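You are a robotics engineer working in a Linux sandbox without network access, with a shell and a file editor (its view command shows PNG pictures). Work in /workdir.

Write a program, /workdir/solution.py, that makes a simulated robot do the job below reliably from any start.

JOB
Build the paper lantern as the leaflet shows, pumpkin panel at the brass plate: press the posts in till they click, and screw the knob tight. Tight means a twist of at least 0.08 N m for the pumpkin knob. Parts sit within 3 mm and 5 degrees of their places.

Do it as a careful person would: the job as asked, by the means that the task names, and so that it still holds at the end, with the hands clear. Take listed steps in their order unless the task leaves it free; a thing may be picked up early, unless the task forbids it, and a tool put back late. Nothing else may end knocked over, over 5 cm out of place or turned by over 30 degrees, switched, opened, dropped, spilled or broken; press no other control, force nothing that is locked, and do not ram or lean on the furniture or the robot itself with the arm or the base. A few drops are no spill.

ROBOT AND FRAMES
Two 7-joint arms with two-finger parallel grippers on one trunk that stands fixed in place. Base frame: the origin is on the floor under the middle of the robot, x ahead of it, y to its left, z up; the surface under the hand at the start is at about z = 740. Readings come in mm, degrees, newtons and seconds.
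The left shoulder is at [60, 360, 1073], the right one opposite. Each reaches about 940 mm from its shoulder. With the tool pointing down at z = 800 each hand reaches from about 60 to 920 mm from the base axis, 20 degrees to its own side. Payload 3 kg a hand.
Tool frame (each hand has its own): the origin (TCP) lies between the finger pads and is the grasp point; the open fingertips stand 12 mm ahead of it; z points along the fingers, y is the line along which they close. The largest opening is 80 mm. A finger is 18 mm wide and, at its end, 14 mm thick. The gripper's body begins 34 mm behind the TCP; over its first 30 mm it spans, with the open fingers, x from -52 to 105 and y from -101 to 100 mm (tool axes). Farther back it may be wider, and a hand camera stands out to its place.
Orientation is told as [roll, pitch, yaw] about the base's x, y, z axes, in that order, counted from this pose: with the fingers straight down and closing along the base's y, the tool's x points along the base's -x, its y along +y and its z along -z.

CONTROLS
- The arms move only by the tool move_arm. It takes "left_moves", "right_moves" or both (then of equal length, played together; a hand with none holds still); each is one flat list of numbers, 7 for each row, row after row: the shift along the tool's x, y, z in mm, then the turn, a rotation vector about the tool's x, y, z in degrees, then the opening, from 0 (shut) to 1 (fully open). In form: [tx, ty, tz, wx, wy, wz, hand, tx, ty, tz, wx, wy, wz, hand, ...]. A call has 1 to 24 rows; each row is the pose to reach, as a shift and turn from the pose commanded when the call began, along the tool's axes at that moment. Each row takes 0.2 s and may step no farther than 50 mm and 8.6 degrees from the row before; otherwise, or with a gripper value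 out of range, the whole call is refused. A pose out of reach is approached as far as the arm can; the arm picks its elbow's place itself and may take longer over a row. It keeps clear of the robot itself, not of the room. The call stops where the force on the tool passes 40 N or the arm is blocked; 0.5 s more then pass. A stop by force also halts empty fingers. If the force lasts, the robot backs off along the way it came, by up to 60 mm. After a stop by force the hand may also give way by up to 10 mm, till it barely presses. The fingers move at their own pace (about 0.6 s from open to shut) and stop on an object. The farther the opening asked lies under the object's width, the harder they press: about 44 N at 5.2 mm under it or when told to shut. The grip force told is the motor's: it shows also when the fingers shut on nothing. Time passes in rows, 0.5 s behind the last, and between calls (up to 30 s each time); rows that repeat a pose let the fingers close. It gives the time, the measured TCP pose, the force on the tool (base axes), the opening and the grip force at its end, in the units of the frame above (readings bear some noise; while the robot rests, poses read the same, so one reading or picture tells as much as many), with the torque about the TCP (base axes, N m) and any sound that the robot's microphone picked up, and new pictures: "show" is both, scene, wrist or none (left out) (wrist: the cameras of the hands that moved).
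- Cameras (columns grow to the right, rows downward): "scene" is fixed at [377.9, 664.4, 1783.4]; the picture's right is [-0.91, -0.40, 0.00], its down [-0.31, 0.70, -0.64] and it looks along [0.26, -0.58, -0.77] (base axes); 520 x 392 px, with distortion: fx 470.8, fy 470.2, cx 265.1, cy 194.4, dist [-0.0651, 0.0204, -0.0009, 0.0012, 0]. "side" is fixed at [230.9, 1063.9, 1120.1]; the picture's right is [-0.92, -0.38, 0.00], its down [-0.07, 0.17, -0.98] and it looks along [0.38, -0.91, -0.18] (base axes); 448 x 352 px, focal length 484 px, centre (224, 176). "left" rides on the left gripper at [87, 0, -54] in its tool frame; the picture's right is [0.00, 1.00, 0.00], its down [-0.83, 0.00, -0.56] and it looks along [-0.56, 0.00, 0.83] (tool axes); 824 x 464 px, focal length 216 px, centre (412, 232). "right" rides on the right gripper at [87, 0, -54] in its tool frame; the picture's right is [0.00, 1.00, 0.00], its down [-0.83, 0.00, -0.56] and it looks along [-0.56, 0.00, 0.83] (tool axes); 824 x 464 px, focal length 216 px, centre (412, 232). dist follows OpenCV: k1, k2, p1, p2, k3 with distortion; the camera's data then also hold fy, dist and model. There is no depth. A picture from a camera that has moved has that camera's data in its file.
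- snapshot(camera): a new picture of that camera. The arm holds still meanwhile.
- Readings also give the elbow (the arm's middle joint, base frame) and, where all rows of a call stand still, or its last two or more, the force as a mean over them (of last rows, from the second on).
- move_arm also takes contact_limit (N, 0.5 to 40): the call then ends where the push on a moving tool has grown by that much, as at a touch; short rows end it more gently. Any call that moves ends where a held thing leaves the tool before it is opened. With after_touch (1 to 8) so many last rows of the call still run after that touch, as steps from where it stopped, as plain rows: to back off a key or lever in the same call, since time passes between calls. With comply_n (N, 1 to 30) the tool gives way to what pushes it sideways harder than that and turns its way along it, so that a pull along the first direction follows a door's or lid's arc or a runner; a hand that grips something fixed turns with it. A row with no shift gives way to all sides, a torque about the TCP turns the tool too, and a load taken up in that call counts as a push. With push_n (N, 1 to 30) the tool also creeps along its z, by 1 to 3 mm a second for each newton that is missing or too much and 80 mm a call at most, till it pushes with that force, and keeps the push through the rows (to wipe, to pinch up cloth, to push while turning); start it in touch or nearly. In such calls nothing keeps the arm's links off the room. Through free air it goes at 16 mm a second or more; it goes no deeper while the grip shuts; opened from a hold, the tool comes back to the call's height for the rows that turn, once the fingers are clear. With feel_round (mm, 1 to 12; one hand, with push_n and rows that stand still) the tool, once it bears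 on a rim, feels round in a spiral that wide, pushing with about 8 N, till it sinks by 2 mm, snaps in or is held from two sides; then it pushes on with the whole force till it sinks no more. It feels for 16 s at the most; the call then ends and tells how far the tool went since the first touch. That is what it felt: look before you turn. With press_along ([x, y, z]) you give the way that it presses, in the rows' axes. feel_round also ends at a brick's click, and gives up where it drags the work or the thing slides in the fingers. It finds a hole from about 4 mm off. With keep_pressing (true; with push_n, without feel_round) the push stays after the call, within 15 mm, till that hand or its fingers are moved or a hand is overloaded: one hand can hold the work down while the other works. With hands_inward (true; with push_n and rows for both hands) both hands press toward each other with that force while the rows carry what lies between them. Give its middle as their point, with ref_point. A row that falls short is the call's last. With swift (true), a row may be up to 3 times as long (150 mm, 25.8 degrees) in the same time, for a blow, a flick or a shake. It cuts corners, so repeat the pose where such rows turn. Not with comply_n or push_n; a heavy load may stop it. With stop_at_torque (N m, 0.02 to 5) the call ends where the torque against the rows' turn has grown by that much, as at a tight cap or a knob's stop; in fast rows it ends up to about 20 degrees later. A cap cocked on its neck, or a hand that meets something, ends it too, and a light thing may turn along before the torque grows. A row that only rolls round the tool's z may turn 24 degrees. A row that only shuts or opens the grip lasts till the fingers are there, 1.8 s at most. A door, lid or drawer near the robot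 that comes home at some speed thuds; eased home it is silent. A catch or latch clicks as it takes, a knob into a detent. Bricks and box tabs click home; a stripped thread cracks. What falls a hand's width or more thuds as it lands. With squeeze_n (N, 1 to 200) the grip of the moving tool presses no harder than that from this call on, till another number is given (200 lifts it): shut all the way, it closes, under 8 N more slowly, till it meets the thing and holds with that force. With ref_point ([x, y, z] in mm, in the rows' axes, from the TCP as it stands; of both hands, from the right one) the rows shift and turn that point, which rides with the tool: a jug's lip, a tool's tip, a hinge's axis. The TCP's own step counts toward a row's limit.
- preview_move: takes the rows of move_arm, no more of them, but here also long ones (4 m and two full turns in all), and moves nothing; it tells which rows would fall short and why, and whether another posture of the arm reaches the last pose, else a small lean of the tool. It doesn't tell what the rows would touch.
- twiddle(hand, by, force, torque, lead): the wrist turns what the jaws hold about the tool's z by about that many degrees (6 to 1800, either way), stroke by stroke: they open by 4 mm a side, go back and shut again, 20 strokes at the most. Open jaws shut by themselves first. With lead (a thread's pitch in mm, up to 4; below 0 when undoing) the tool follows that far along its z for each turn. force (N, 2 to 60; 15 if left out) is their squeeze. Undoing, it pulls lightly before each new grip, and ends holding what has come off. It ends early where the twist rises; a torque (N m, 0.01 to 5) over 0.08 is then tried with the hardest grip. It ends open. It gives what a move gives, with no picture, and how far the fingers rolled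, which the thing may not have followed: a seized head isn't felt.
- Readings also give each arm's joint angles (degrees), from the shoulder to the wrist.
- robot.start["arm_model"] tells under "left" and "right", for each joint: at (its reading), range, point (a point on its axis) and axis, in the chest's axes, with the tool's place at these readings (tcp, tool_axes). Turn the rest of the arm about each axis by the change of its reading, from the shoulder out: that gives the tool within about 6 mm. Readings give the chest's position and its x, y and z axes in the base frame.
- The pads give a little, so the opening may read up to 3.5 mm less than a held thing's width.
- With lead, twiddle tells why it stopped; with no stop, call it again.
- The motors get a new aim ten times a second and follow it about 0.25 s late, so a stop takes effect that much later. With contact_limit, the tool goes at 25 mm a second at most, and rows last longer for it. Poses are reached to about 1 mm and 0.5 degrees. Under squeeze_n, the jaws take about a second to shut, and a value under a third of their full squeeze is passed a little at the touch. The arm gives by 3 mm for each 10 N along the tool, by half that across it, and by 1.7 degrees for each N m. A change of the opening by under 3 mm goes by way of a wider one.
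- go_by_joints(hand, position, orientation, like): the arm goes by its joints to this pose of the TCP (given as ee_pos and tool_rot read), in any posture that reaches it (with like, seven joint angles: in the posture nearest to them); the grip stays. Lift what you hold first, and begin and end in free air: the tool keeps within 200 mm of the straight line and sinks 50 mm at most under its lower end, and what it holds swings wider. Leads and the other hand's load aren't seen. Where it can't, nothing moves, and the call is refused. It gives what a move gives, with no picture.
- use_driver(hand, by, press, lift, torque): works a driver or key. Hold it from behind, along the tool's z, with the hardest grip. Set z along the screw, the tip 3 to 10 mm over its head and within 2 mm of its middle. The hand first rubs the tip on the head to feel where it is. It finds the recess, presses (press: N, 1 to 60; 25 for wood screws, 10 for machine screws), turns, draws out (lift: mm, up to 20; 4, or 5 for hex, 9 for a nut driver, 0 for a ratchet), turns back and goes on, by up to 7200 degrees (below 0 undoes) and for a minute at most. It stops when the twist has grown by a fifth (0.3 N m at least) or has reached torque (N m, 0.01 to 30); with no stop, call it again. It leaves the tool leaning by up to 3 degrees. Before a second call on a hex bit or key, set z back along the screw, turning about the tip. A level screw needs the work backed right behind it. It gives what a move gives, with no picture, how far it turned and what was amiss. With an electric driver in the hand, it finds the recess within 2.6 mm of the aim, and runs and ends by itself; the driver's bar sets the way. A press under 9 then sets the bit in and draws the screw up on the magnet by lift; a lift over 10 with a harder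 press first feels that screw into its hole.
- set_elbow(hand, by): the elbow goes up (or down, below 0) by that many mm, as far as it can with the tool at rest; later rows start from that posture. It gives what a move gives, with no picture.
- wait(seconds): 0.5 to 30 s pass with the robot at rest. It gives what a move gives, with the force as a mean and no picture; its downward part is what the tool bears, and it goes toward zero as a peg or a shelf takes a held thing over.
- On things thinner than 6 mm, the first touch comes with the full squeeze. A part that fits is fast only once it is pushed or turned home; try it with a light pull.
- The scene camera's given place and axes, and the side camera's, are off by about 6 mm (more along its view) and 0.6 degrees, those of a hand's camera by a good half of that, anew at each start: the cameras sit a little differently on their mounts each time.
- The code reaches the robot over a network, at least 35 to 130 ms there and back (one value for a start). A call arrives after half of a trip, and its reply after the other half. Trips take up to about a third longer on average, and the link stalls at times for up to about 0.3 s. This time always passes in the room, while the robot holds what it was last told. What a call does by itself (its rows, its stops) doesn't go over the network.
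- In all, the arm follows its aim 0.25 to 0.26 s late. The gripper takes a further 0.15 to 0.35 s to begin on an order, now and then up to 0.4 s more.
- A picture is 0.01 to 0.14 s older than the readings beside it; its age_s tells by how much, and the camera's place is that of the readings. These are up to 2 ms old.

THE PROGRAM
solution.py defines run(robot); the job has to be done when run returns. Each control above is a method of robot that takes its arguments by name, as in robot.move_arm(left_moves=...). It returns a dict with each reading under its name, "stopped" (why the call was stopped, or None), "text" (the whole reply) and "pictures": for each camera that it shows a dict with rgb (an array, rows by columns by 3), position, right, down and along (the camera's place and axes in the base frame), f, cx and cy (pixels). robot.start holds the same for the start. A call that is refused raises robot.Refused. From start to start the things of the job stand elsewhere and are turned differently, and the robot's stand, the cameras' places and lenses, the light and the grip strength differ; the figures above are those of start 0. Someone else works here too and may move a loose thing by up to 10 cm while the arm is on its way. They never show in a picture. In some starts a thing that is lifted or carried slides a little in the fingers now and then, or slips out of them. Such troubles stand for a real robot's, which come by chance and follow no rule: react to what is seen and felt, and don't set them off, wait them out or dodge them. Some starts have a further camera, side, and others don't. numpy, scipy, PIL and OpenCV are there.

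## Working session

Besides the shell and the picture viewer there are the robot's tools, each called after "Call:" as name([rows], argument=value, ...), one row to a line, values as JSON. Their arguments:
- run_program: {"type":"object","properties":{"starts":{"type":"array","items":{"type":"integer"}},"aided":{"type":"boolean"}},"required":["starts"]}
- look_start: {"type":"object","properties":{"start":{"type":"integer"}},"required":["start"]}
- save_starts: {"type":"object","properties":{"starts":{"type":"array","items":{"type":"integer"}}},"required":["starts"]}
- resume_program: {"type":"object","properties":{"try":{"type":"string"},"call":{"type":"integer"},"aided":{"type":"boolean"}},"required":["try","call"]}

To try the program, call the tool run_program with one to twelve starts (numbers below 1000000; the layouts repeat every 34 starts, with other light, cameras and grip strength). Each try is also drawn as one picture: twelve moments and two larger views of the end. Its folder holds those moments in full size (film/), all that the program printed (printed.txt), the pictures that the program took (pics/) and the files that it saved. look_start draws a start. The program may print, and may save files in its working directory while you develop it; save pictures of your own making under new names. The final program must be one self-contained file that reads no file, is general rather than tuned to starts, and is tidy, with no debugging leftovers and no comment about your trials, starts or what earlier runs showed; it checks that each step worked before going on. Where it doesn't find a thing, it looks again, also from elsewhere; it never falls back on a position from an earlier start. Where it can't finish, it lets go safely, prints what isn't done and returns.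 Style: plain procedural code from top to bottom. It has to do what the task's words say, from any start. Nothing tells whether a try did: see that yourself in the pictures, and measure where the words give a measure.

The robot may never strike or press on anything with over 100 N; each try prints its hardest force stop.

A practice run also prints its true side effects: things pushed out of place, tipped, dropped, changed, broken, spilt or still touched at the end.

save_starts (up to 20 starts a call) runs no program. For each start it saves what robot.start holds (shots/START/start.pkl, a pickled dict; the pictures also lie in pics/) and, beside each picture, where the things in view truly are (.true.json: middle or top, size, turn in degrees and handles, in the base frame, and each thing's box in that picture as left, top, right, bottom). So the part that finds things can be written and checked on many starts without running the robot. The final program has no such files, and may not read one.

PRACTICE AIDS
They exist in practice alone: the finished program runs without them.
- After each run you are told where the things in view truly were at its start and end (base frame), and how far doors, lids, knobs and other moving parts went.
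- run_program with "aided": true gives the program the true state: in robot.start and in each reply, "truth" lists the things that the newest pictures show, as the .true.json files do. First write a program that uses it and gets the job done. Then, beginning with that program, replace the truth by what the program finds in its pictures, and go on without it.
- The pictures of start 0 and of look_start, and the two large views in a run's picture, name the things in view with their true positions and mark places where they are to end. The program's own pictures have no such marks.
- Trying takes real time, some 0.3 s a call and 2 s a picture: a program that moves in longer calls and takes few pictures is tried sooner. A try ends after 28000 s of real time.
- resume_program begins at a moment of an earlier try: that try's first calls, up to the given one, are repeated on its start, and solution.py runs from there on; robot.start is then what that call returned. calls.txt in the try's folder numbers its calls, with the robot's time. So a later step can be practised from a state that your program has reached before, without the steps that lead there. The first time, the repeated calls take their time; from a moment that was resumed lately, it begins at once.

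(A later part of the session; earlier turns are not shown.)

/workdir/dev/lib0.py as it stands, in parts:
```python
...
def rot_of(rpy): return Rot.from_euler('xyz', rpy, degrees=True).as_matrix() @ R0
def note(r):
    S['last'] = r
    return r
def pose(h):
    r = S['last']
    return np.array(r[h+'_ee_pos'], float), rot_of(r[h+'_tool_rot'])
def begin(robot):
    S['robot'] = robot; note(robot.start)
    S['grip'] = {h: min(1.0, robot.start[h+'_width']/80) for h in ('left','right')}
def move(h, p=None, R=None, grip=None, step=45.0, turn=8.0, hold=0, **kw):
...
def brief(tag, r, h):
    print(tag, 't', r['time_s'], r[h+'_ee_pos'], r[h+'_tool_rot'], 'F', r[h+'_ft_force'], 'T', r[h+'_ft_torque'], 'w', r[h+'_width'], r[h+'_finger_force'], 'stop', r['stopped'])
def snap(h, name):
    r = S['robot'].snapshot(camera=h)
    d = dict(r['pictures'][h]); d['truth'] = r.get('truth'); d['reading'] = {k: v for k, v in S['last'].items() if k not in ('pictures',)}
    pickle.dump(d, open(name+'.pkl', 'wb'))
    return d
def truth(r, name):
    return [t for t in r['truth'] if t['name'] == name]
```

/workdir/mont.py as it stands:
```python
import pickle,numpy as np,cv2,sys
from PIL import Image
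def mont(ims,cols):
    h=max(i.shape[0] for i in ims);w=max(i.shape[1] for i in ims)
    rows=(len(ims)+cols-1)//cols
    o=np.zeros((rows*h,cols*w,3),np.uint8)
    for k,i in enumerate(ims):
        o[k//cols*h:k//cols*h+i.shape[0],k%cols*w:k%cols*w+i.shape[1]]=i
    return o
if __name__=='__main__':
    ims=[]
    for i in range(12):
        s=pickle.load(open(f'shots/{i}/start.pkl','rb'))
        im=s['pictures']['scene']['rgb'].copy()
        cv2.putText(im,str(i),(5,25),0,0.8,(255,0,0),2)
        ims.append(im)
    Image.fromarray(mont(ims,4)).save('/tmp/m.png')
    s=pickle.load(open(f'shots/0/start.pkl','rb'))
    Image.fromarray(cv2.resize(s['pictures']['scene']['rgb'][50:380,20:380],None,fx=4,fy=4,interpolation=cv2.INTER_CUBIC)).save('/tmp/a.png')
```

View /tmp/a.png

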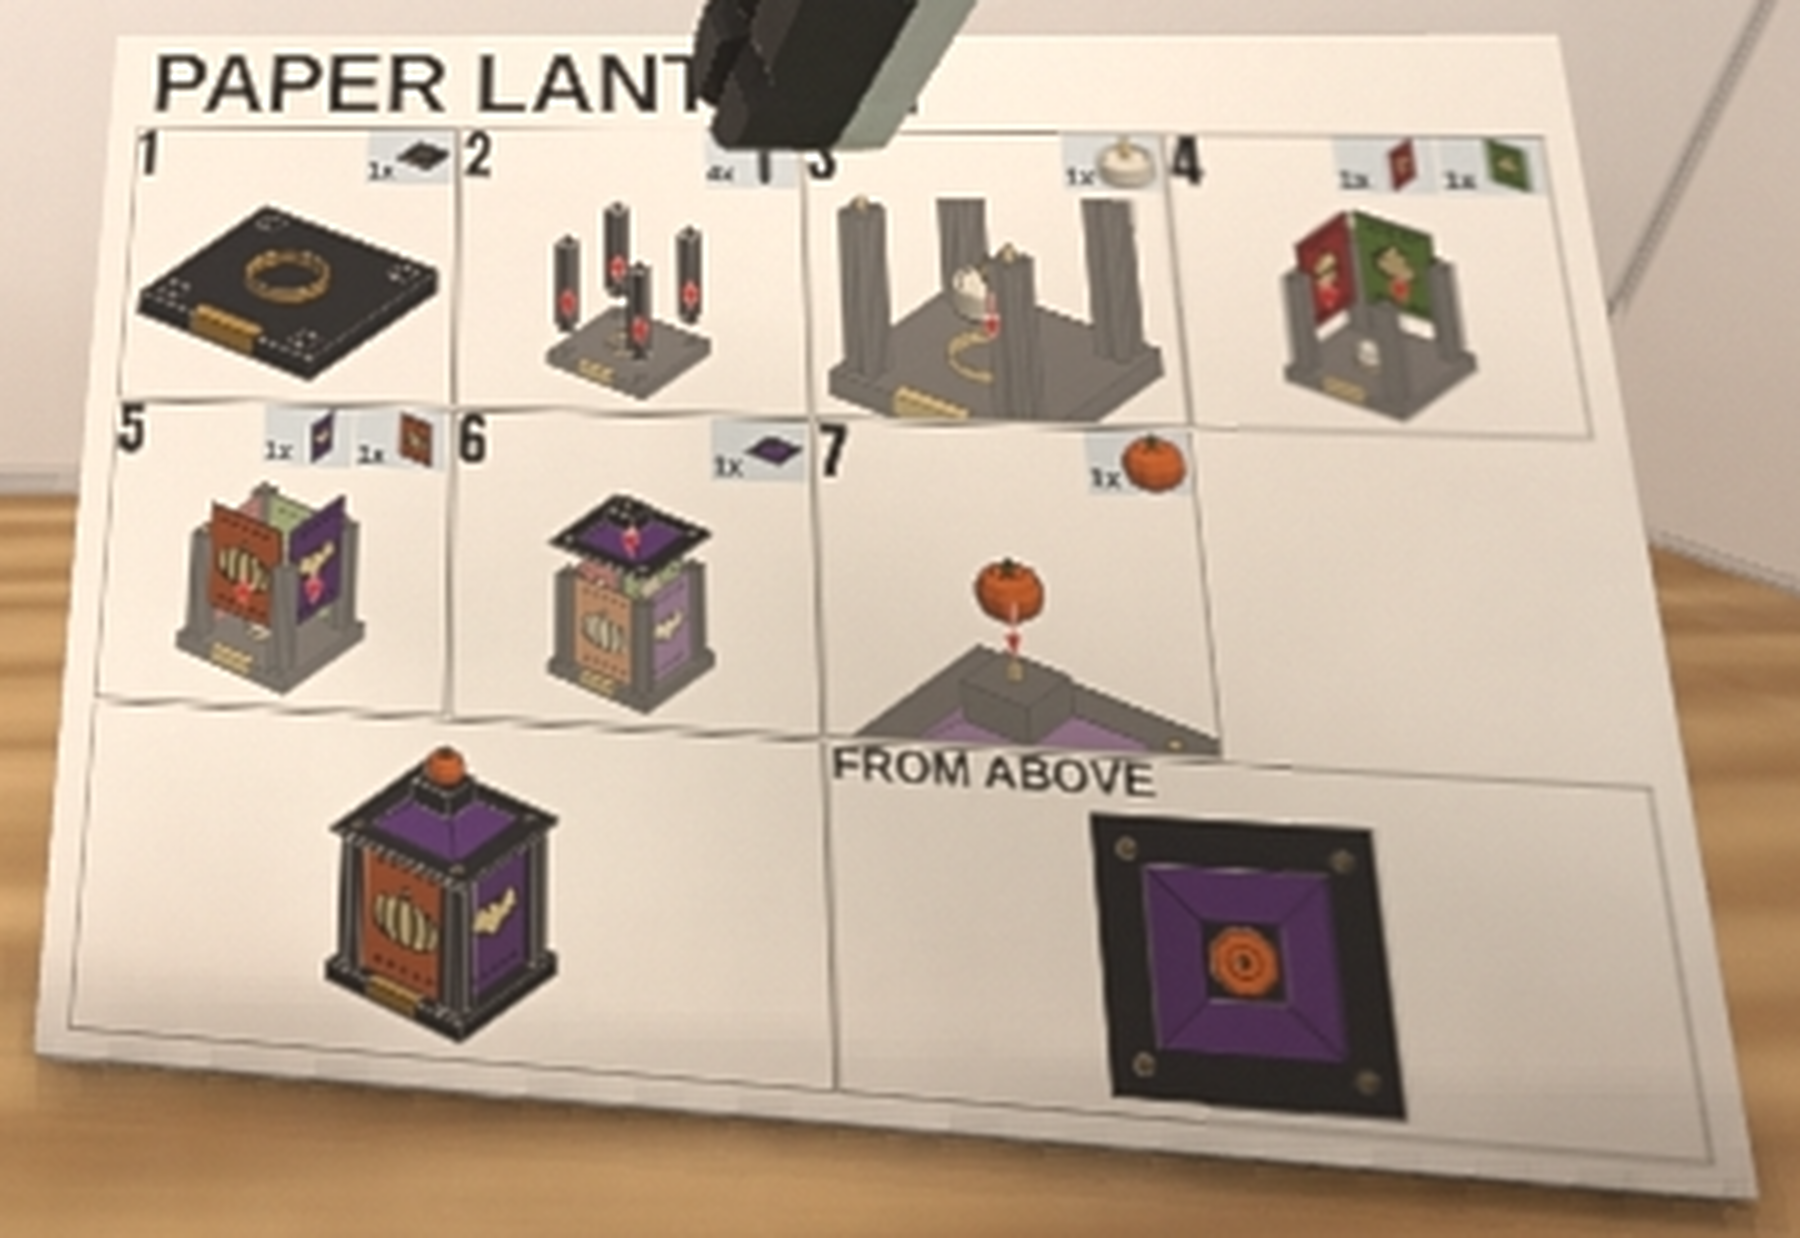

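View /tmp/b.png

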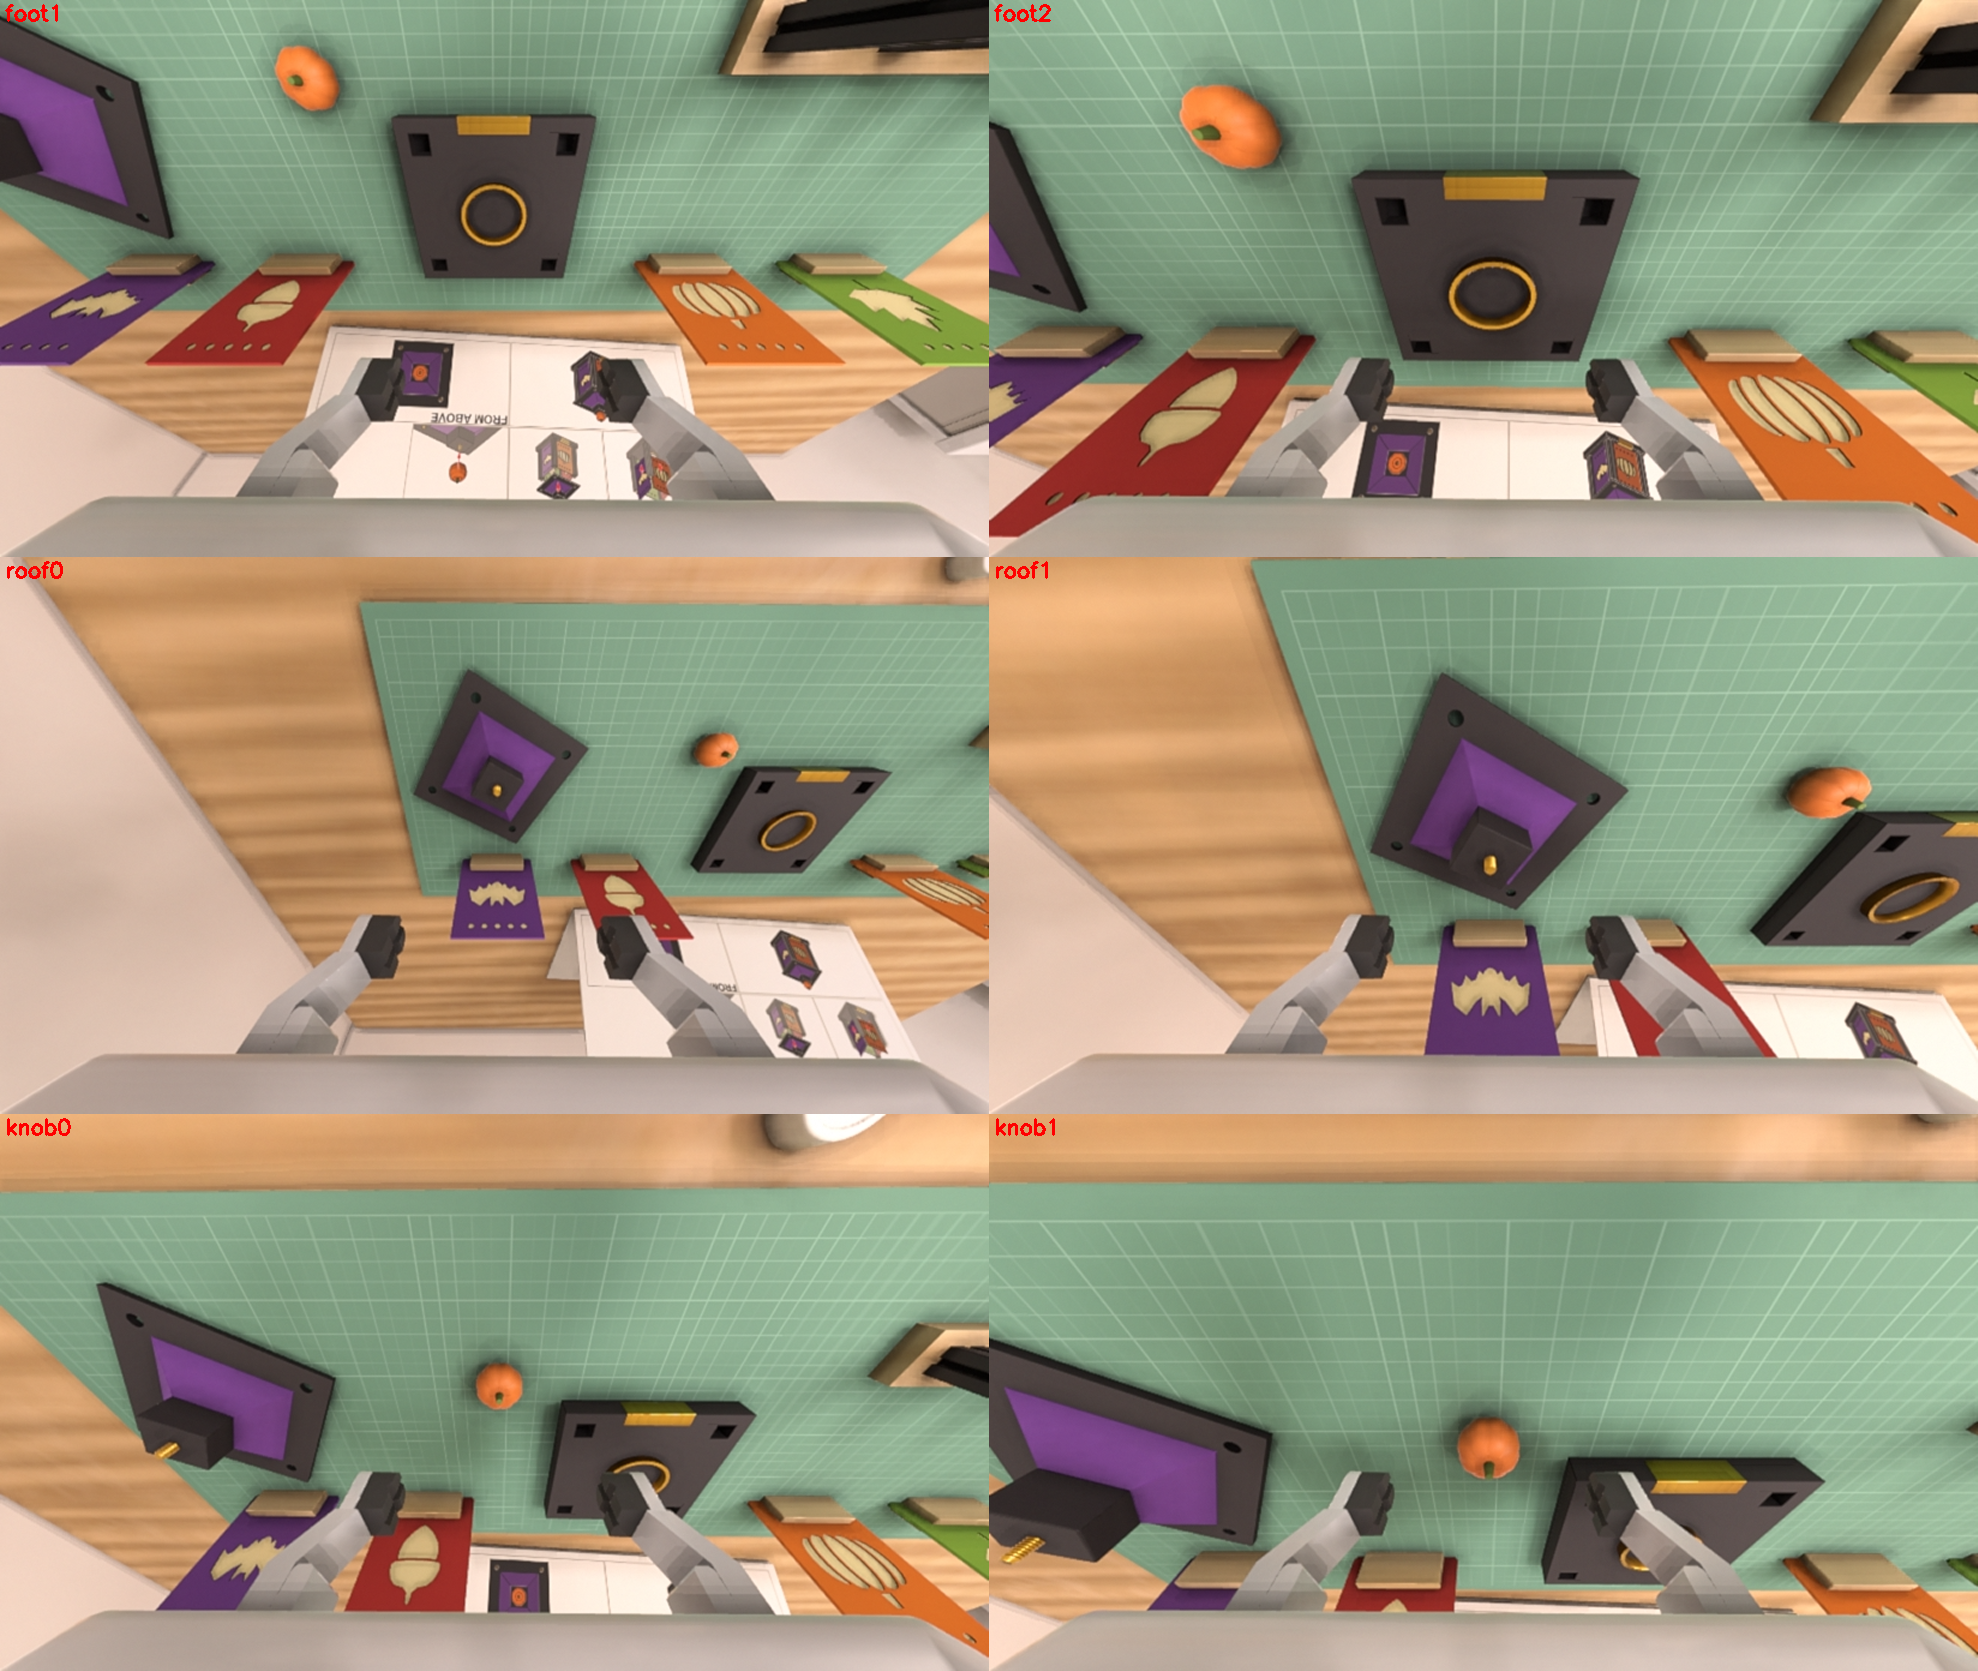

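View /tmp/c.png

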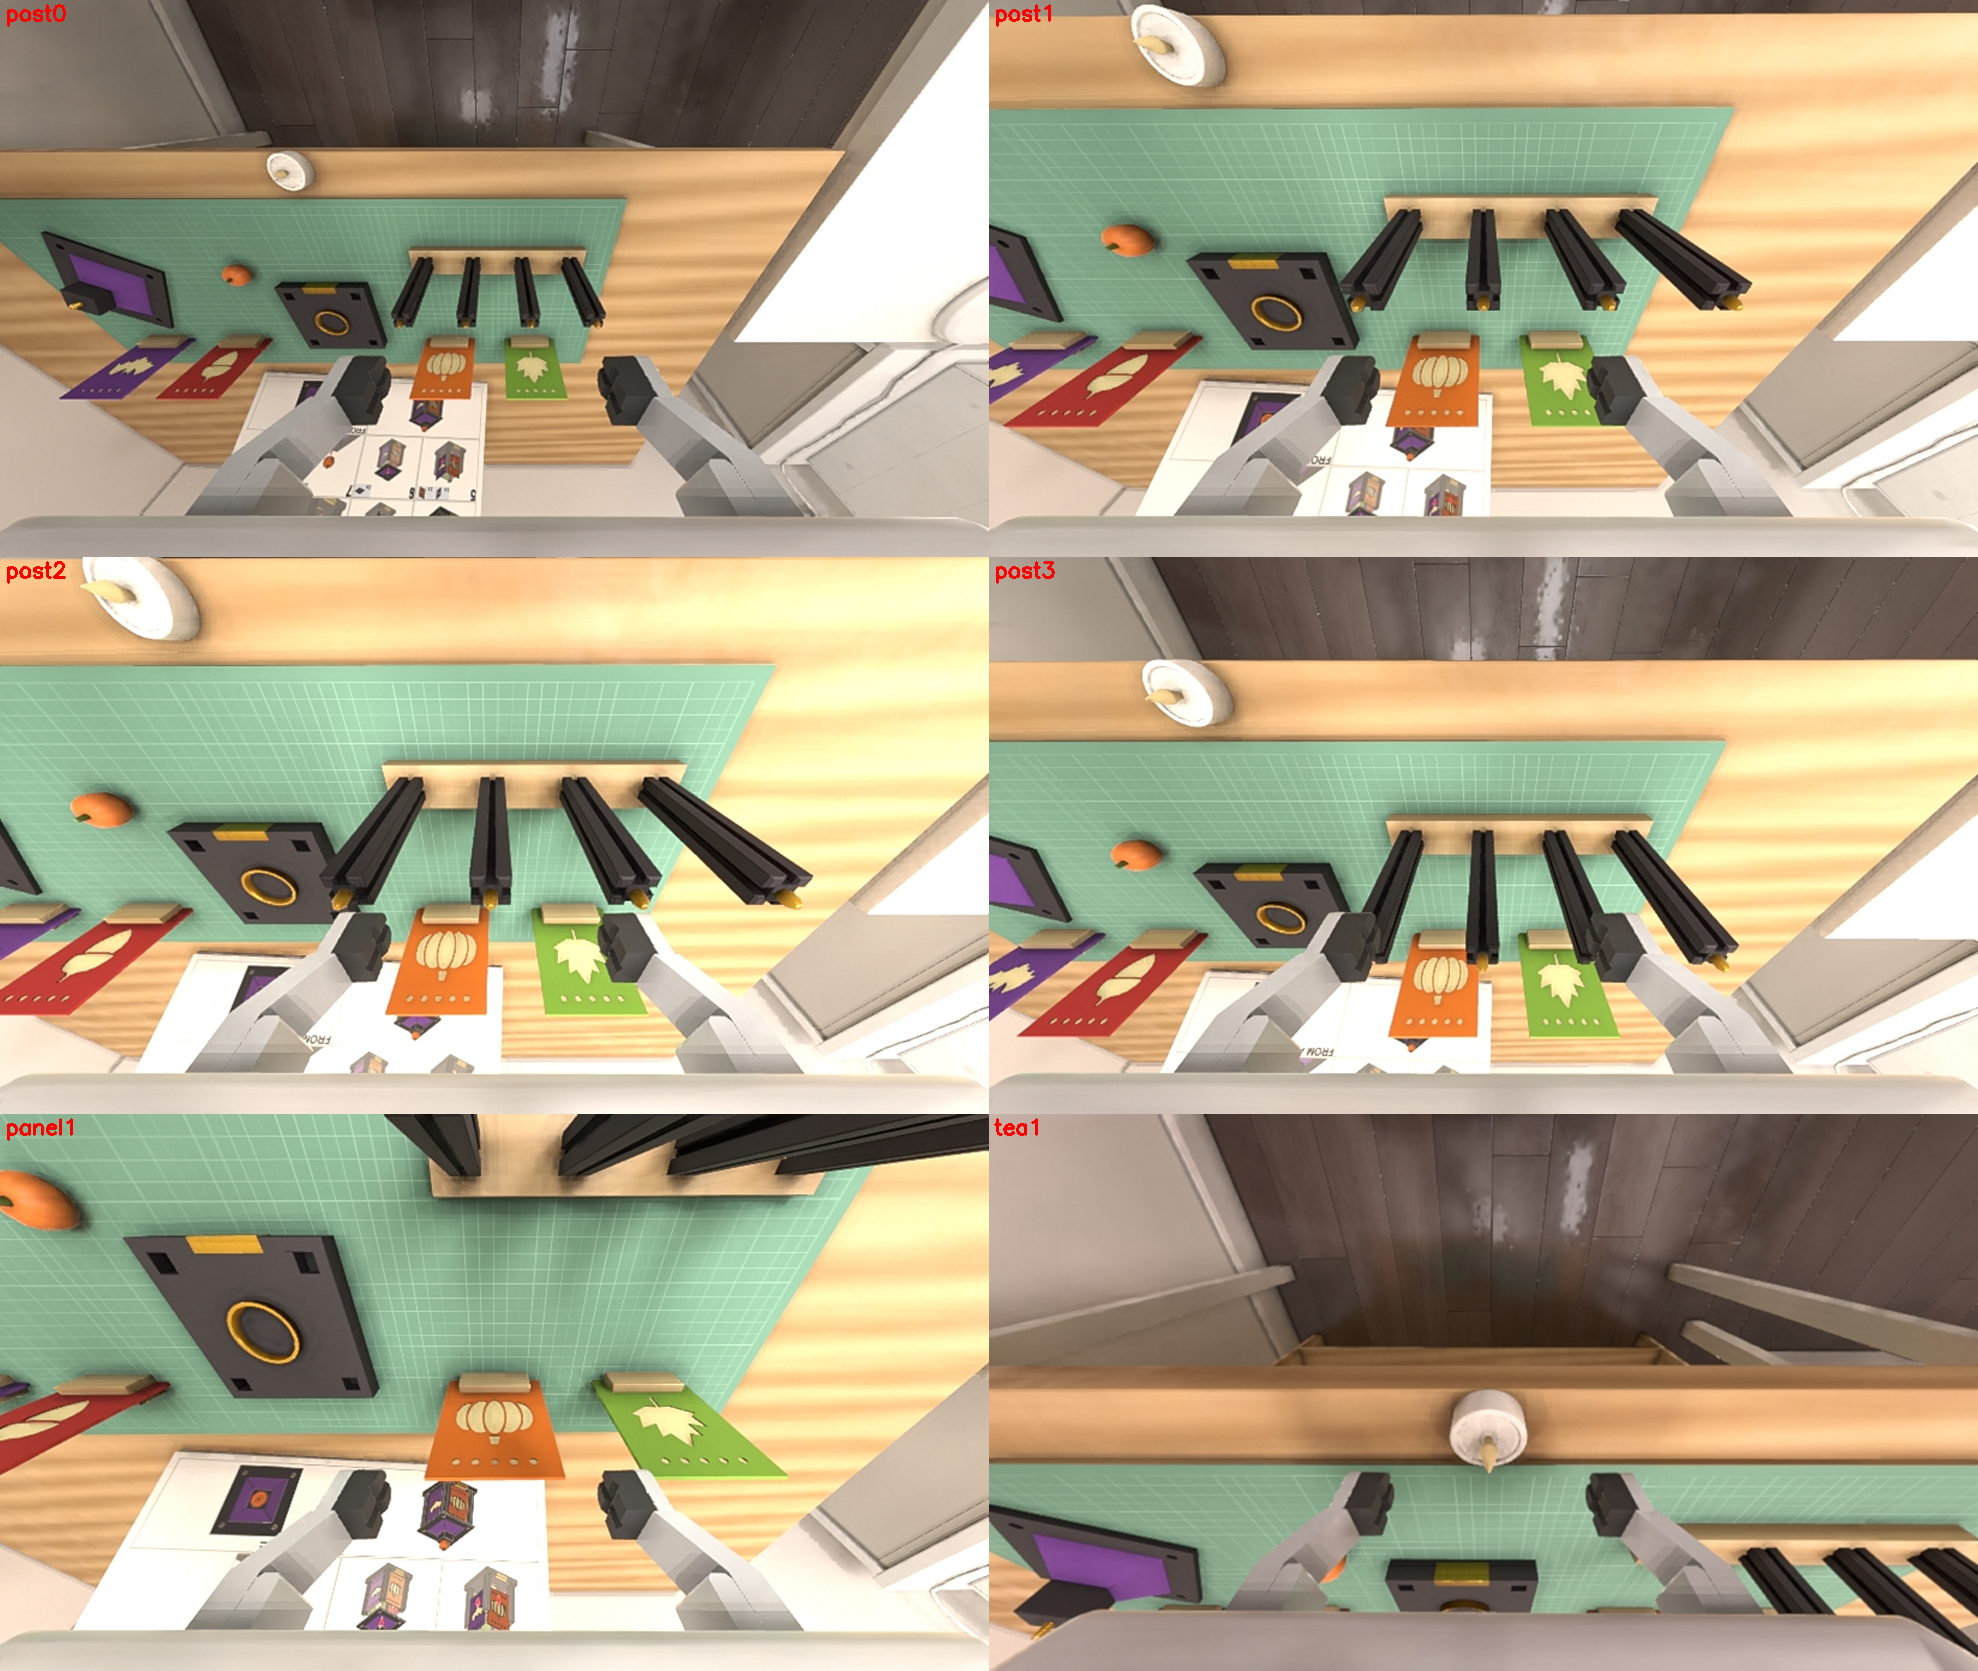

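```bash
cd /workdir; cat > dev/z.py <<'E'
import pickle,sys,numpy as np,cv2
sys.path.insert(0,'/workdir')
from mont import mont
from PIL import Image
def zoom(im,x0,y0,x1,y1,sc,gamma=0.6,tick=10):
    c=(255*(im[y0:y1,x0:x1]/255.)**gamma).astype(np.uint8)
    c=cv2.resize(c,None,fx=sc,fy=sc,interpolation=cv2.INTER_CUBIC)
    for x in range((x0+tick-1)//tick*tick,x1,tick):
        X=int((x-x0+.5)*sc); cv2.line(c,(X,0),(X,6),(255,0,0)); cv2.putText(c,str(x),(X-10,18),0,0.35,(255,0,0))
    for y in range((y0+tick-1)//tick*tick,y1,tick):
        Y=int((y-y0+.5)*sc); cv2.line(c,(0,Y),(6,Y),(255,0,0)); cv2.putText(c,str(y),(8,Y+3),0,0.35,(255,0,0))
    return c
if __name__=='__main__':
    L=lambda n:pickle.load(open(f'runs/003_start0/{n}.pkl','rb'))['rgb']
    Image.fromarray(mont([zoom(L('foot2'),295,135,550,310,3.5),zoom(L('post2'),370,165,570,305,4.4),zoom(L('roof1'),310,90,540,300,3),zoom(L('panel1'),340,200,540,315,4.4)],2)).save('/tmp/a.png')
E
python3 dev/z.py
```

```text
(no output)
```

View /tmp/a.png

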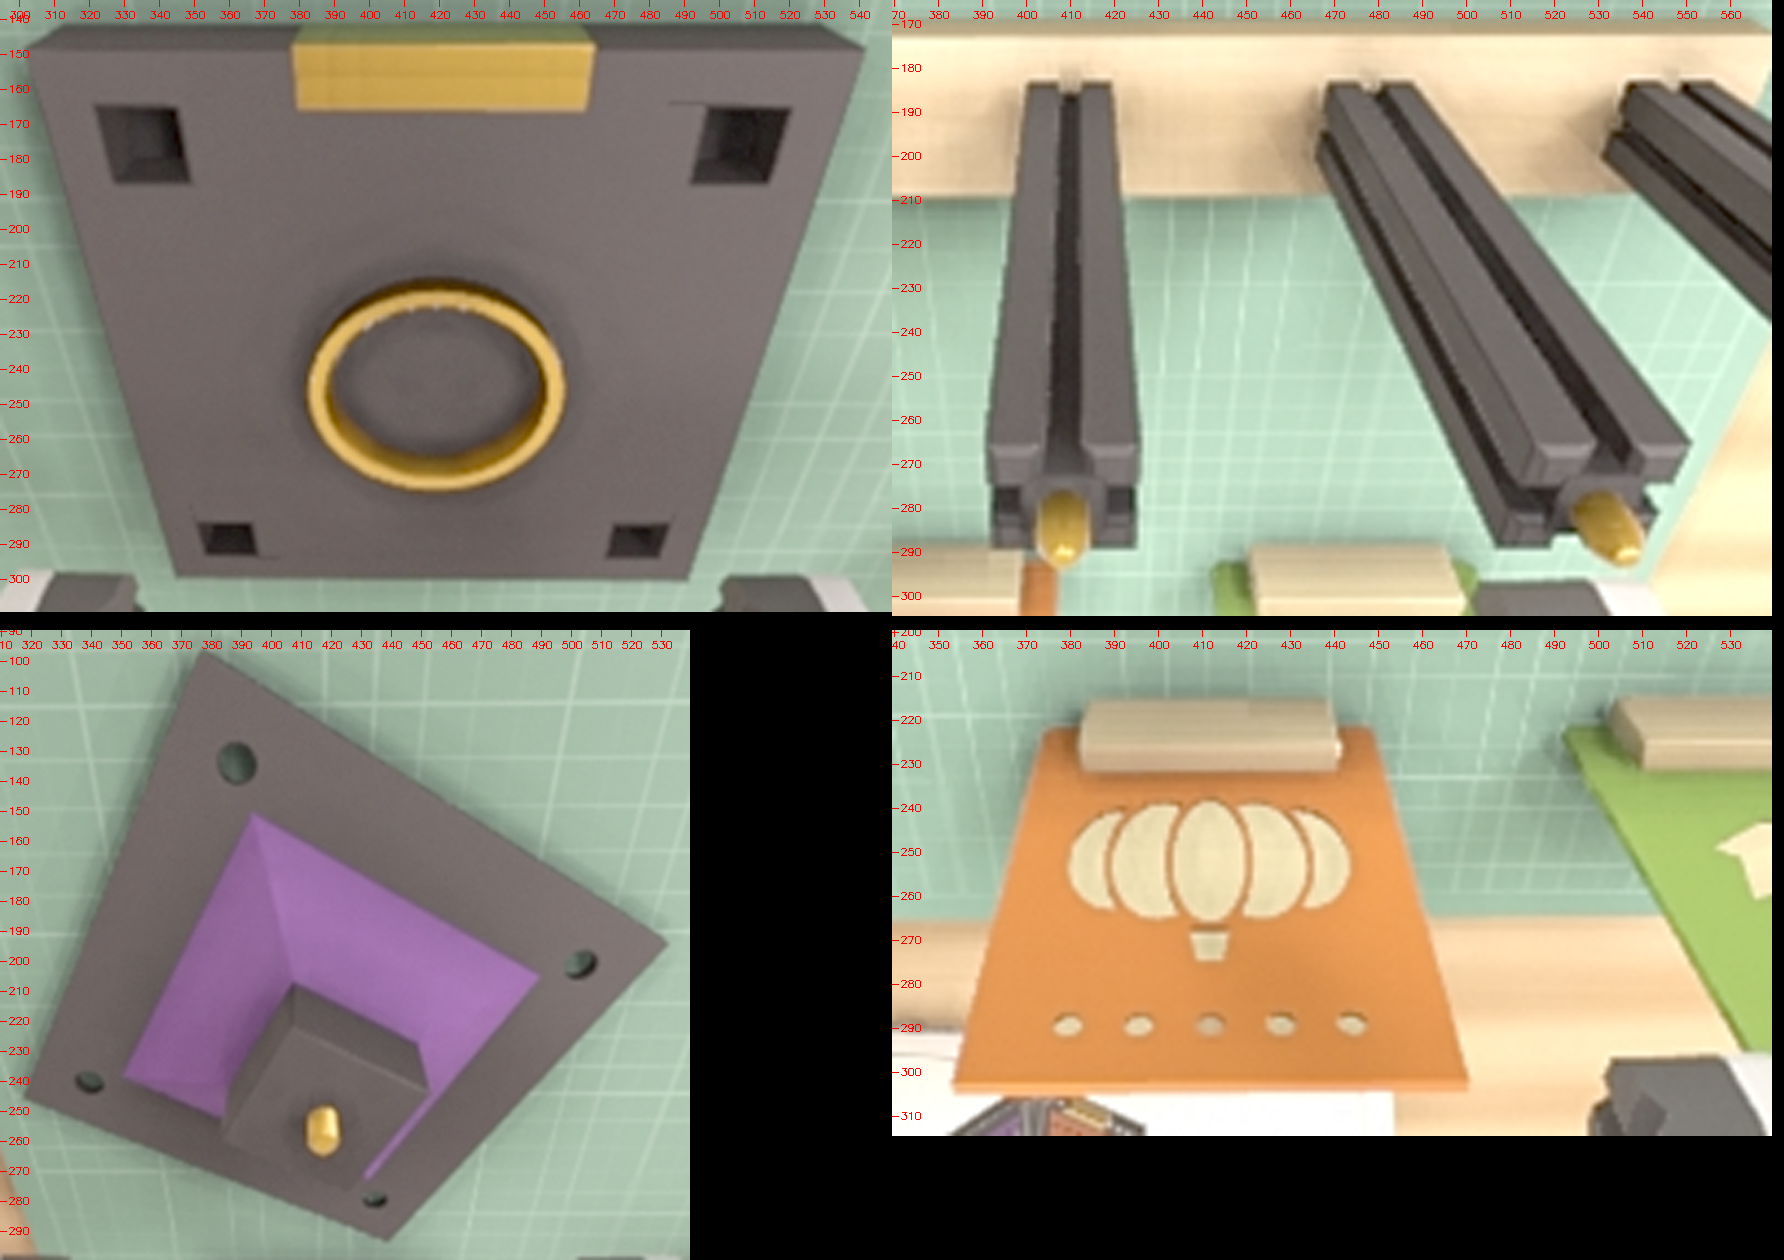

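```bash
cd /workdir; cat > dev/fit0.py <<'E'
import pickle,numpy as np,cv2
from scipy.spatial.transform import Rotation as Rot
from scipy.optimize import least_squares
from scipy.ndimage import map_coordinates
def cam_of(pic,c=np.zeros(6)):
    A=np.array([pic['right'],pic['down'],pic['along']],float)
    u,_,vt=np.linalg.svd(A); A=u@vt
    return np.array(pic['position'])+c[:3]@A, Rot.from_rotvec(np.radians(c[3:6])).as_matrix()@A
def proj(pic,P,c=np.zeros(6)):
    p,A=cam_of(pic,c); q=(np.asarray(P,float)-p)@A.T
    return q[...,:2]/q[...,2:]*pic['f']+[pic['cx']-.5,pic['cy']-.5]
def ray(pic,uv,c=np.zeros(6)):
    p,A=cam_of(pic,c); uv=np.asarray(uv,float)
    d=np.concatenate([(uv-[pic['cx']-.5,pic['cy']-.5])/pic['f'],np.ones(uv.shape[:-1]+(1,))],-1)@A
    return p,d
def onplane(pic,uv,k,val,c=np.zeros(6)):
    p,d=ray(pic,uv,c); return p+d*((val-p[k])/d[...,k])[...,None]
def seg(a,b,n,m=0.12):
    a=np.array(a,float);b=np.array(b,float);t=np.linspace(m,1-m,n)[:,None]
    return np.hstack([a+(b-a)*t,np.tile((b-a)/np.linalg.norm(b-a),(n,1))])
def square(cx,cy,hx,hy,z,n,sides=(0,1,2,3)):
    c=[(cx-hx,cy-hy,z),(cx+hx,cy-hy,z),(cx+hx,cy+hy,z),(cx-hx,cy+hy,z)]
    return np.vstack([seg(c[i],c[(i+1)%4],n) for i in sides])
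def circ(cx,cy,r,z,n,a0=0,a1=360):
    a=np.radians(np.linspace(a0,a1,n,endpoint=False))
    return np.c_[cx+r*np.cos(a),cy+r*np.sin(a),z+0*a,-np.sin(a),np.cos(a),0*a]
def find(pic,E,c,rng):
    im=pic['rgb'].astype(np.float32)
    uv=proj(pic,E[:,:3],c); t=proj(pic,E[:,:3]+0.1*E[:,3:6],c)-uv; t/=np.linalg.norm(t,axis=1)[:,None]
    n=np.c_[t[:,1],-t[:,0]]
    s=np.arange(-rng-1,rng+1.01,0.25)
    pr=0
    for o in(-1,0,1):
        q=uv[:,None]+n[:,None]*s[None,:,None]+o*t[:,None]
        pr=pr+np.stack([map_coordinates(im[...,k],[q[...,1],q[...,0]],order=1,mode='nearest') for k in range(3)],-1)/3
    g=np.linalg.norm(pr[:,6:]-pr[:,:-6],axis=2); s2=s[3:-3]
    k=np.clip(np.argmax(g*np.exp(-.5*(s2/rng/1.2)**2),1),3,len(s2)-4); i=np.arange(len(k))
    w=np.stack([g[i,k+j] for j in range(-3,4)],1); w=w-w.min(1,keepdims=True)+1e-6
    off=s2[k]+(w*np.arange(-3,4)*.25).sum(1)/w.sum(1)
    ok=(g[i,k]>8)&(uv[:,0]>3)&(uv[:,0]<820)&(uv[:,1]>3)&(uv[:,1]<405)
    return uv+n*off[:,None],n,ok
def fit(pics,model,x0,free,rngs=(8,5,3,2,1.5,1.5),prior=None):
    # model(x,i)->E,c
    x=dict(x0)
    for rng in rngs:
        obs=[find(p,*model(x,i),rng) for i,p in enumerate(pics)]
        def res(v):
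            y=dict(x);y.update(zip(free,v));o=[]
            for i,p in enumerate(pics):
                E,c=model(y,i);q,n,ok=obs[i]
                o.append((((proj(p,E[:,:3],c)-q)*n).sum(1))[ok])
            if prior: o.append([(y[k]-x0[k])/s*0.3 for k,s in prior.items()])
            return np.concatenate(o)
        r=least_squares(res,[x[k] for k in free],loss='cauchy',f_scale=max(0.3,rng/5)); x.update(zip(free,r.x))
    print('rms',np.median(abs(r.fun)).round(3),'inl',(abs(r.fun)<.6).mean().round(2),{k:round(float(x[k]),2) for k in free})
    return x
def draw(pic,E,c,sc=4,pad=15):
    uv=proj(pic,E[:,:3],c); x0,y0=np.maximum(uv.min(0)-pad,0).astype(int);x1,y1=(uv.max(0)+pad).astype(int)
    im=cv2.resize((255*(pic['rgb'][y0:y1,x0:x1]/255.)**.7).astype(np.uint8),None,fx=sc,fy=sc,interpolation=cv2.INTER_CUBIC)
    for u,v in uv: cv2.circle(im,(int((u-x0+.5)*sc),int((v-y0+.5)*sc)),1,(255,0,0),-1)
    return im
E
cat > dev/m1.py <<'E'
import sys; sys.path[:0]=['/workdir','/workdir/dev']
from fit0 import *
from mont import mont
from PIL import Image
L=lambda n:pickle.load(open(f'runs/003_start0/{n}.pkl','rb'))
np.set_printoptions(precision=1,suppress=True)
p=L('foot2')
print(onplane(p,[[302.5,148],[541.5,148],[490.5,300],[344.5,299],[321.5,164],[345,164.5],[349,187],[327,187],[378,147],[464,147],[462,166],[382,246],[455.5,246],[388,246],[449,246]],2,762))
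def foot(x):
    cx,cy,z,h=x['cx'],x['cy'],x['z'],x['h']
    E=[square(cx,cy,62,62,z,14,(1,)),square(cx,cy,62,62,z,14,(0,2))]
    for a in(-1,1):
        for b in(-1,1): E.append(square(cx+a*x['hp'],cy+b*x['hp'],h,h,z,4))
    E+= [circ(cx,cy,x['ro'],x['zr'],16,-90,90),circ(cx,cy,x['ri'],x['zr'],16,90,270)]
    return np.vstack(E)
for hand,names in (('R',['foot0','foot1','foot2','roof0','roof1','leaf0']),('L',['post0','post1','panel0','panel1'])):
    pics=[L(n) for n in names]
    C=['c%d'%i for i in range(6)]
    x0=dict(cx=790,cy=-5,z=760,h=6,hp=48,ro=24,ri=20.5,zr=768,**{k:0 for k in C})
    model=lambda x,i:(foot(x),np.array([x[k] for k in C]))
    x=fit(pics,model,x0,C,rngs=(8,5,3),prior={k:3 if i<3 else .5 for i,k in enumerate(C)})
    x=fit(pics,model,x,C+['z','h','hp','ro','ri','zr'],rngs=(3,2,1.5,1.5))
    x2=fit(pics,model,x,C+['z','h','hp','ro','ri','zr','cx','cy'],rngs=(1.5,1.5))
    pickle.dump(x,open(f'/tmp/cal{hand}.pkl','wb'))
    Image.fromarray(mont([draw(p,*model(x,0),sc=3) for p in pics],3)).save(f'/tmp/{hand}.png')
E
python3 dev/m1.py
```

```text
[[730.1 -61.8 762. ]
 [730.2  59.  762. ]
 [852.3  59.  762. ]
 [851.3 -62.7 762. ]
 [738.2 -54.2 762. ]
 [738.5 -41.8 762. ]
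 [751.3 -41.9 762. ]
 [751.3 -54.3 762. ]
 [729.6 -23.5 762. ]
 [729.7  19.8 762. ]
 [739.3  20.1 762. ]
 [794.2 -26.8 762. ]
 [794.2  23.1 762. ]
 [794.2 -22.7 762. ]
 [794.2  18.7 762. ]]
rms 0.51 inl 0.55 {'c0': -2.2, 'c1': -0.56, 'c2': -1.63, 'c3': -0.6, 'c4': 0.51, 'c5': 0.24}
rms 0.294 inl 0.82 {'c0': -2.15, 'c1': -0.26, 'c2': -2.94, 'c3': -0.43, 'c4': 0.47, 'c5': 0.25, 'z': 762.38, 'h': 6.35, 'hp': 47.03, 'ro': 23.82, 'ri': 20.78, 'zr': 768.31}
rms 0.206 inl 0.83 {'c0': -120.01, 'c1': 0.77, 'c2': -3.56, 'c3': -0.31, 'c4': 0.37, 'c5': 0.22, 'z': 763.87, 'h': 6.33, 'hp': 46.98, 'ro': 23.8, 'ri': 20.79, 'zr': 769.92, 'cx': 790.45, 'cy': -122.5}
rms 0.549 inl 0.54 {'c0': 1.92, 'c1': 0.85, 'c2': 6.32, 'c3': -0.4, 'c4': 0.3, 'c5': 0.34}
rms 0.152 inl 0.83 {'c0': -0.35, 'c1': -98.75, 'c2': 150.78, 'c3': -0.06, 'c4': 0.14, 'c5': 0.28, 'z': 586.3, 'h': 6.31, 'hp': 47.1, 'ro': 23.79, 'ri': 20.81, 'zr': 592.38}
rms 0.145 inl 0.97 {'c0': -219.61, 'c1': -104.94, 'c2': 241.4, 'c3': -0.31, 'c4': 0.02, 'c5': 0.08, 'z': 504.87, 'h': 6.38, 'hp': 47.07, 'ro': 23.79, 'ri': 20.84, 'zr': 511.0, 'cx': 834.72, 'cy': -224.45}
```

```bash
cd /workdir; cat >> dev/lib0.py <<'E'
def err(h,p,R):
    p0,Ra=pose(h); return np.array(p)-p0, Rot.from_matrix(R@Ra.T).as_rotvec(degrees=True)
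def exact(h,p,R,n=4,log=False,**kw):
    r=move(h,p,R,**kw)
    for i in range(n):
        d,w=err(h,p,R)
        if log: print('   err',d.round(1),w.round(2))
        if r['stopped'] or (np.linalg.norm(d)<0.3 and np.linalg.norm(w)<0.2): break
        r=move(h,p,R,hold=1)
    return r
def Rz(a): return Rot.from_euler('z',a,degrees=True).as_matrix()
def Ry(a): return Rot.from_euler('y',a,degrees=True).as_matrix()
def Rx(a): return Rot.from_euler('x',a,degrees=True).as_matrix()
E
cat > dev/e2.py <<'E'
def run(robot):
    begin(robot)
    F=np.array([790,-5,762.])
    for h,s in (('right',-1),('left',1)):
        k=0
        move(h,[640,s*100,1000],rot_of([0,0,0]))
        for p,rpy in (([740,s*30,930],[0,0,0]),([740,s*30,930],[0,0,60]),([740,s*30,930],[0,0,-60]),([740,s*30,930],[0,-25,0]),([760,0,830],[0,-15,0]),([740,s*60,930],[-s*25,0,0]),([740,s*30,930],[0,0,-s*120]),([700,s*30,1000],[0,0,0])):
            r=exact(h,p,rot_of(rpy),log=True); brief('a',r,h); snap(h,f'cal_{h}{k}'); k+=1
        for i in range(3):
            r=note(robot.wait(seconds=0.5)); brief('w',r,h)
        if h=='right':
            r=move(h,grip=0,hold=5); brief('shut',r,h); snap(h,'shutR')
            r=exact(h,[700,-30,850],rot_of([0,0,0]))
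            r=exact(h,[690,-30,830],rot_of([0,0,0]))
            r=move(h,[690,-30,750],step=5,contact_limit=3); brief('touch mat',r,h); print(r['text'][:200])
            r=note(robot.wait(seconds=0.5)); brief('w',r,h)
            r=exact(h,[700,-30,764],rot_of([0,0,0]),log=True)
            r=move(h,[730,-30,764],step=2,contact_limit=15); brief('push foot',r,h); print(truth(r,'lantern foot'))
            r=note(robot.wait(seconds=0.5)); brief('w',r,h)
            r=exact(h,[700,-30,764],rot_of([0,0,0]),log=True)
            r=move(h,[700,-30,950],grip=1)
            r=move(h,[600,-350,1000])
        else:
            r=move(h,grip=0,hold=5); brief('shut',r,h); snap(h,'shutL')
            r=move(h,[600,250,1000],grip=1)
    h='right'
    r=move(h,[700,-100,1000],rot_of([0,-40,0]))
    r=exact(h,[900,-70,930],rot_of([0,-40,0])); brief('a',r,h); snap(h,'leafa')
    r=exact(h,[950,-70,930],rot_of([0,-45,0])); brief('a',r,h); snap(h,'leafb')
    r=exact(h,[960,-90,1010],rot_of([0,-45,0])); brief('a',r,h); snap(h,'leafc')
E
cat dev/lib0.py dev/e2.py > solution.py
```

```text
(no output)
```

Call:
run_program(starts=[0], aided=true)

```text
start 0: the program ran to its end; ended at 170 s after 154 calls; force stops 0; side effects: none; picture: runs/004_start0/film.png
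truly, at the start (base frame, mm): battery tea light middle [578.0, 15.0, 759.0], turned 50.0 degrees; pumpkin lantern panel middle [845.0, 165.0, 800.0], turned -90.0 degrees; bat lantern panel middle [845.0, -305.0, 800.0], turned -90.0 degrees; leaf lantern panel middle [845.0, 295.0, 800.0], turned -90.0 degrees; acorn lantern panel middle [845.0, -175.0, 800.0], turned -90.0 degrees; lantern roof middle [734.0, -306.0, 771.0], turned 150.0 degrees; corner post middle [690.0, 335.0, 812.0], turned -90.0 degrees; corner post middle [690.0, 273.0, 812.0], turned -90.0 degrees; corner post middle [690.0, 211.0, 812.0], turned -90.0 degrees; corner post middle [690.0, 149.0, 812.0], turned -90.0 degrees; pumpkin knob middle [710.0, -111.0, 760.0], turned -132.0 degrees; lantern foot middle [790.0, -5.0, 757.0], turned -90.0 degrees; lantern project board middle [760.0, -5.0, 754.0], turned -90.0 degrees
truly, at the end (base frame, mm): battery tea light middle [578.0, 15.0, 759.0], turned 50.0 degrees; pumpkin lantern panel middle [845.0, 165.0, 800.0], turned -90.0 degrees; bat lantern panel middle [845.0, -305.0, 800.0], turned -90.0 degrees; leaf lantern panel middle [845.0, 295.0, 800.0], turned -90.0 degrees; acorn lantern panel middle [845.0, -175.0, 800.0], turned -90.0 degrees; lantern roof middle [734.0, -306.0, 771.0], turned 150.0 degrees; corner post middle [690.0, 335.0, 812.0], turned -90.0 degrees; corner post middle [690.0, 273.0, 812.0], turned -90.0 degrees; corner post middle [690.0, 211.0, 812.0], turned -90.0 degrees; corner post middle [690.0, 149.0, 812.0], turned -90.0 degrees; pumpkin knob middle [710.0, -111.0, 760.0], turned -132.0 degrees; lantern leaflet middle [1050.0, 6.0, 873.0], turned -95.0 degrees; lantern foot middle [795.0, -4.0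, 757.0], turned -89.0 degrees; lantern project board middle [760.0, -5.0, 754.0], turned -90.0 degrees
T [0.0, -0.03, 0.02] w 80.2 0.1 stop None
   err [0.3 0.  0. ] [-0.32  0.16  0.  ]
   err [0.1 0.4 0.3] [ 0.41 -0.11 -0.1 ]
   err [ 0.7 -0.6 -0.9] [-0.32  0.16 -0.1 ]
   err [-0.7 -0.2 -0.1] [-0.07 -0.27 -0.1 ]
a t 113.7 [739.7, 29.6, 929.7] [-0.2, -0.3, -59.9] F [-0.8, -0.9, -0.6] T [0.0, 0.0, 0.0] w 80.2 0.2 stop None
   err [ 0.  -0.5  0.1] [ 0.18 -0.    0.38]
   err [-0.6  0.2  0.1] [-0.54  0.3  -0.35]
   err [ 0.  -0.1 -0.2] [ 0.18 -0.    0.18]
   err [-0.4  0.6 -0.5] [ 0.18 -0.    0.18]
a t 119.9 [739.0, 29.5, 929.3] [0.3, -24.8, 0.2] F [-0.3, 0.7, 0.8] T [0.02, 0.03, -0.02] w 80.2 0.0 stop None
   err [ 0.7 -1.3 -0.4] [-0.1  -0.1   0.17]
   err [-1.   0.8  0. ] [-0.1   0.    0.07]
   err [ 0.1  0.  -0.1] [0.39 0.2  0.1 ]
   err [ 0.2 -0.5  0.1] [-0.1  -0.   -0.43]
a t 124.9 [760.3, -0.5, 830.1] [0.1, -15.0, -0.1] F [-0.3, 1.0, 0.0] T [-0.02, 0.01, 0.0] w 80.2 0.0 stop None
   err [ 1.1 -1.3  0.4] [-0.2  0.   0.2]
   err [-0.7  0.7 -0.3] [0.3 0.1 0.2]
   err [-0.1 -0.4 -0.3] [-0.1 -0.1 -0.3]
   err [-0.3 -0.4  0.3] [-0.1 -0.1  0.2]
a t 130.3 [739.7, 59.5, 929.4] [-25.2, -0.1, 0.1] F [0.8, 0.5, 0.6] T [0.01, 0.01, -0.01] w 80.2 0.2 stop None
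   err [ 0.3  0.3 -0.7] [-0.01 -0.22  0.3 ]
   err [-0.4  0.3  0.2] [-0.21  0.24 -0.3 ]
   err [-0.3  0.2  0.3] [ 0.07 -0.27 -0.3 ]
   err [-0.5 -0.9  0.1] [0.11 0.4  0.1 ]
a t 137.9 [739.4, 30.1, 929.8] [-0.3, -0.1, -120.1] F [-0.1, 0.4, -0.4] T [0.02, 0.0, 0.05] w 80.2 0.0 stop None
   err [-0.5 -0.3  0.1] [0.3 0.3 0. ]
   err [0.8 0.7 0. ] [-0.2  0.1  0.2]
   err [-0.2 -0.6 -0.1] [ 0.  -0.4 -0.3]
   err [-0.1  0.3  0.2] [-0.2  0.1  0.2]
a t 145.6 [700.1, 29.7, 999.9] [0.2, -0.1, -0.2] F [0.1, -0.1, 0.5] T [0.01, 0.0, 0.04] w 80.2 0.1 stop None
w t 146.7 [700.1, 29.7, 999.9] [0.2, -0.1, -0.2] F [-0.6, 0.5, 0.1] T [0.02, 0.02, 0.02] w 80.2 0.0 stop None
w t 147.8 [700.1, 29.7, 999.9] [0.2, -0.1, -0.2] F [-0.4, 0.5, 0.3] T [-0.02, 0.01, 0.01] w 80.2 0.1 stop None
w t 148.8 [700.1, 29.7, 999.9] [0.2, -0.1, -0.2] F [-0.3, 0.7, 0.2] T [-0.03, 0.01, 0.0] w 80.2 0.1 stop None
shut t 151.2 [699.7, 30.2, 1000.3] [-0.1, -0.2, -0.2] F [0.1, 0.0, -1.0] T [0.0, 0.01, 0.01] w 0.1 31.7 stop None
a t 161.3 [900.7, -69.6, 931.1] [0.1, -40.5, -0.5] F [0.7, -0.8, -0.7] T [0.01, 0.03, 0.02] w 79.2 0.2 stop None
a t 165.4 [930.7, -69.9, 929.6] [0.2, -42.9, 0.0] F [-0.5, 0.6, -0.6] T [0.0, 0.01, -0.01] w 79.2 0.0 stop None
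a t 170.3 [939.6, -83.9, 973.4] [0.7, -43.8, -0.3] F [0.3, 0.3, 0.5] T [0.01, 0.02, 0.01] w 79.2 0.1 stop None
```

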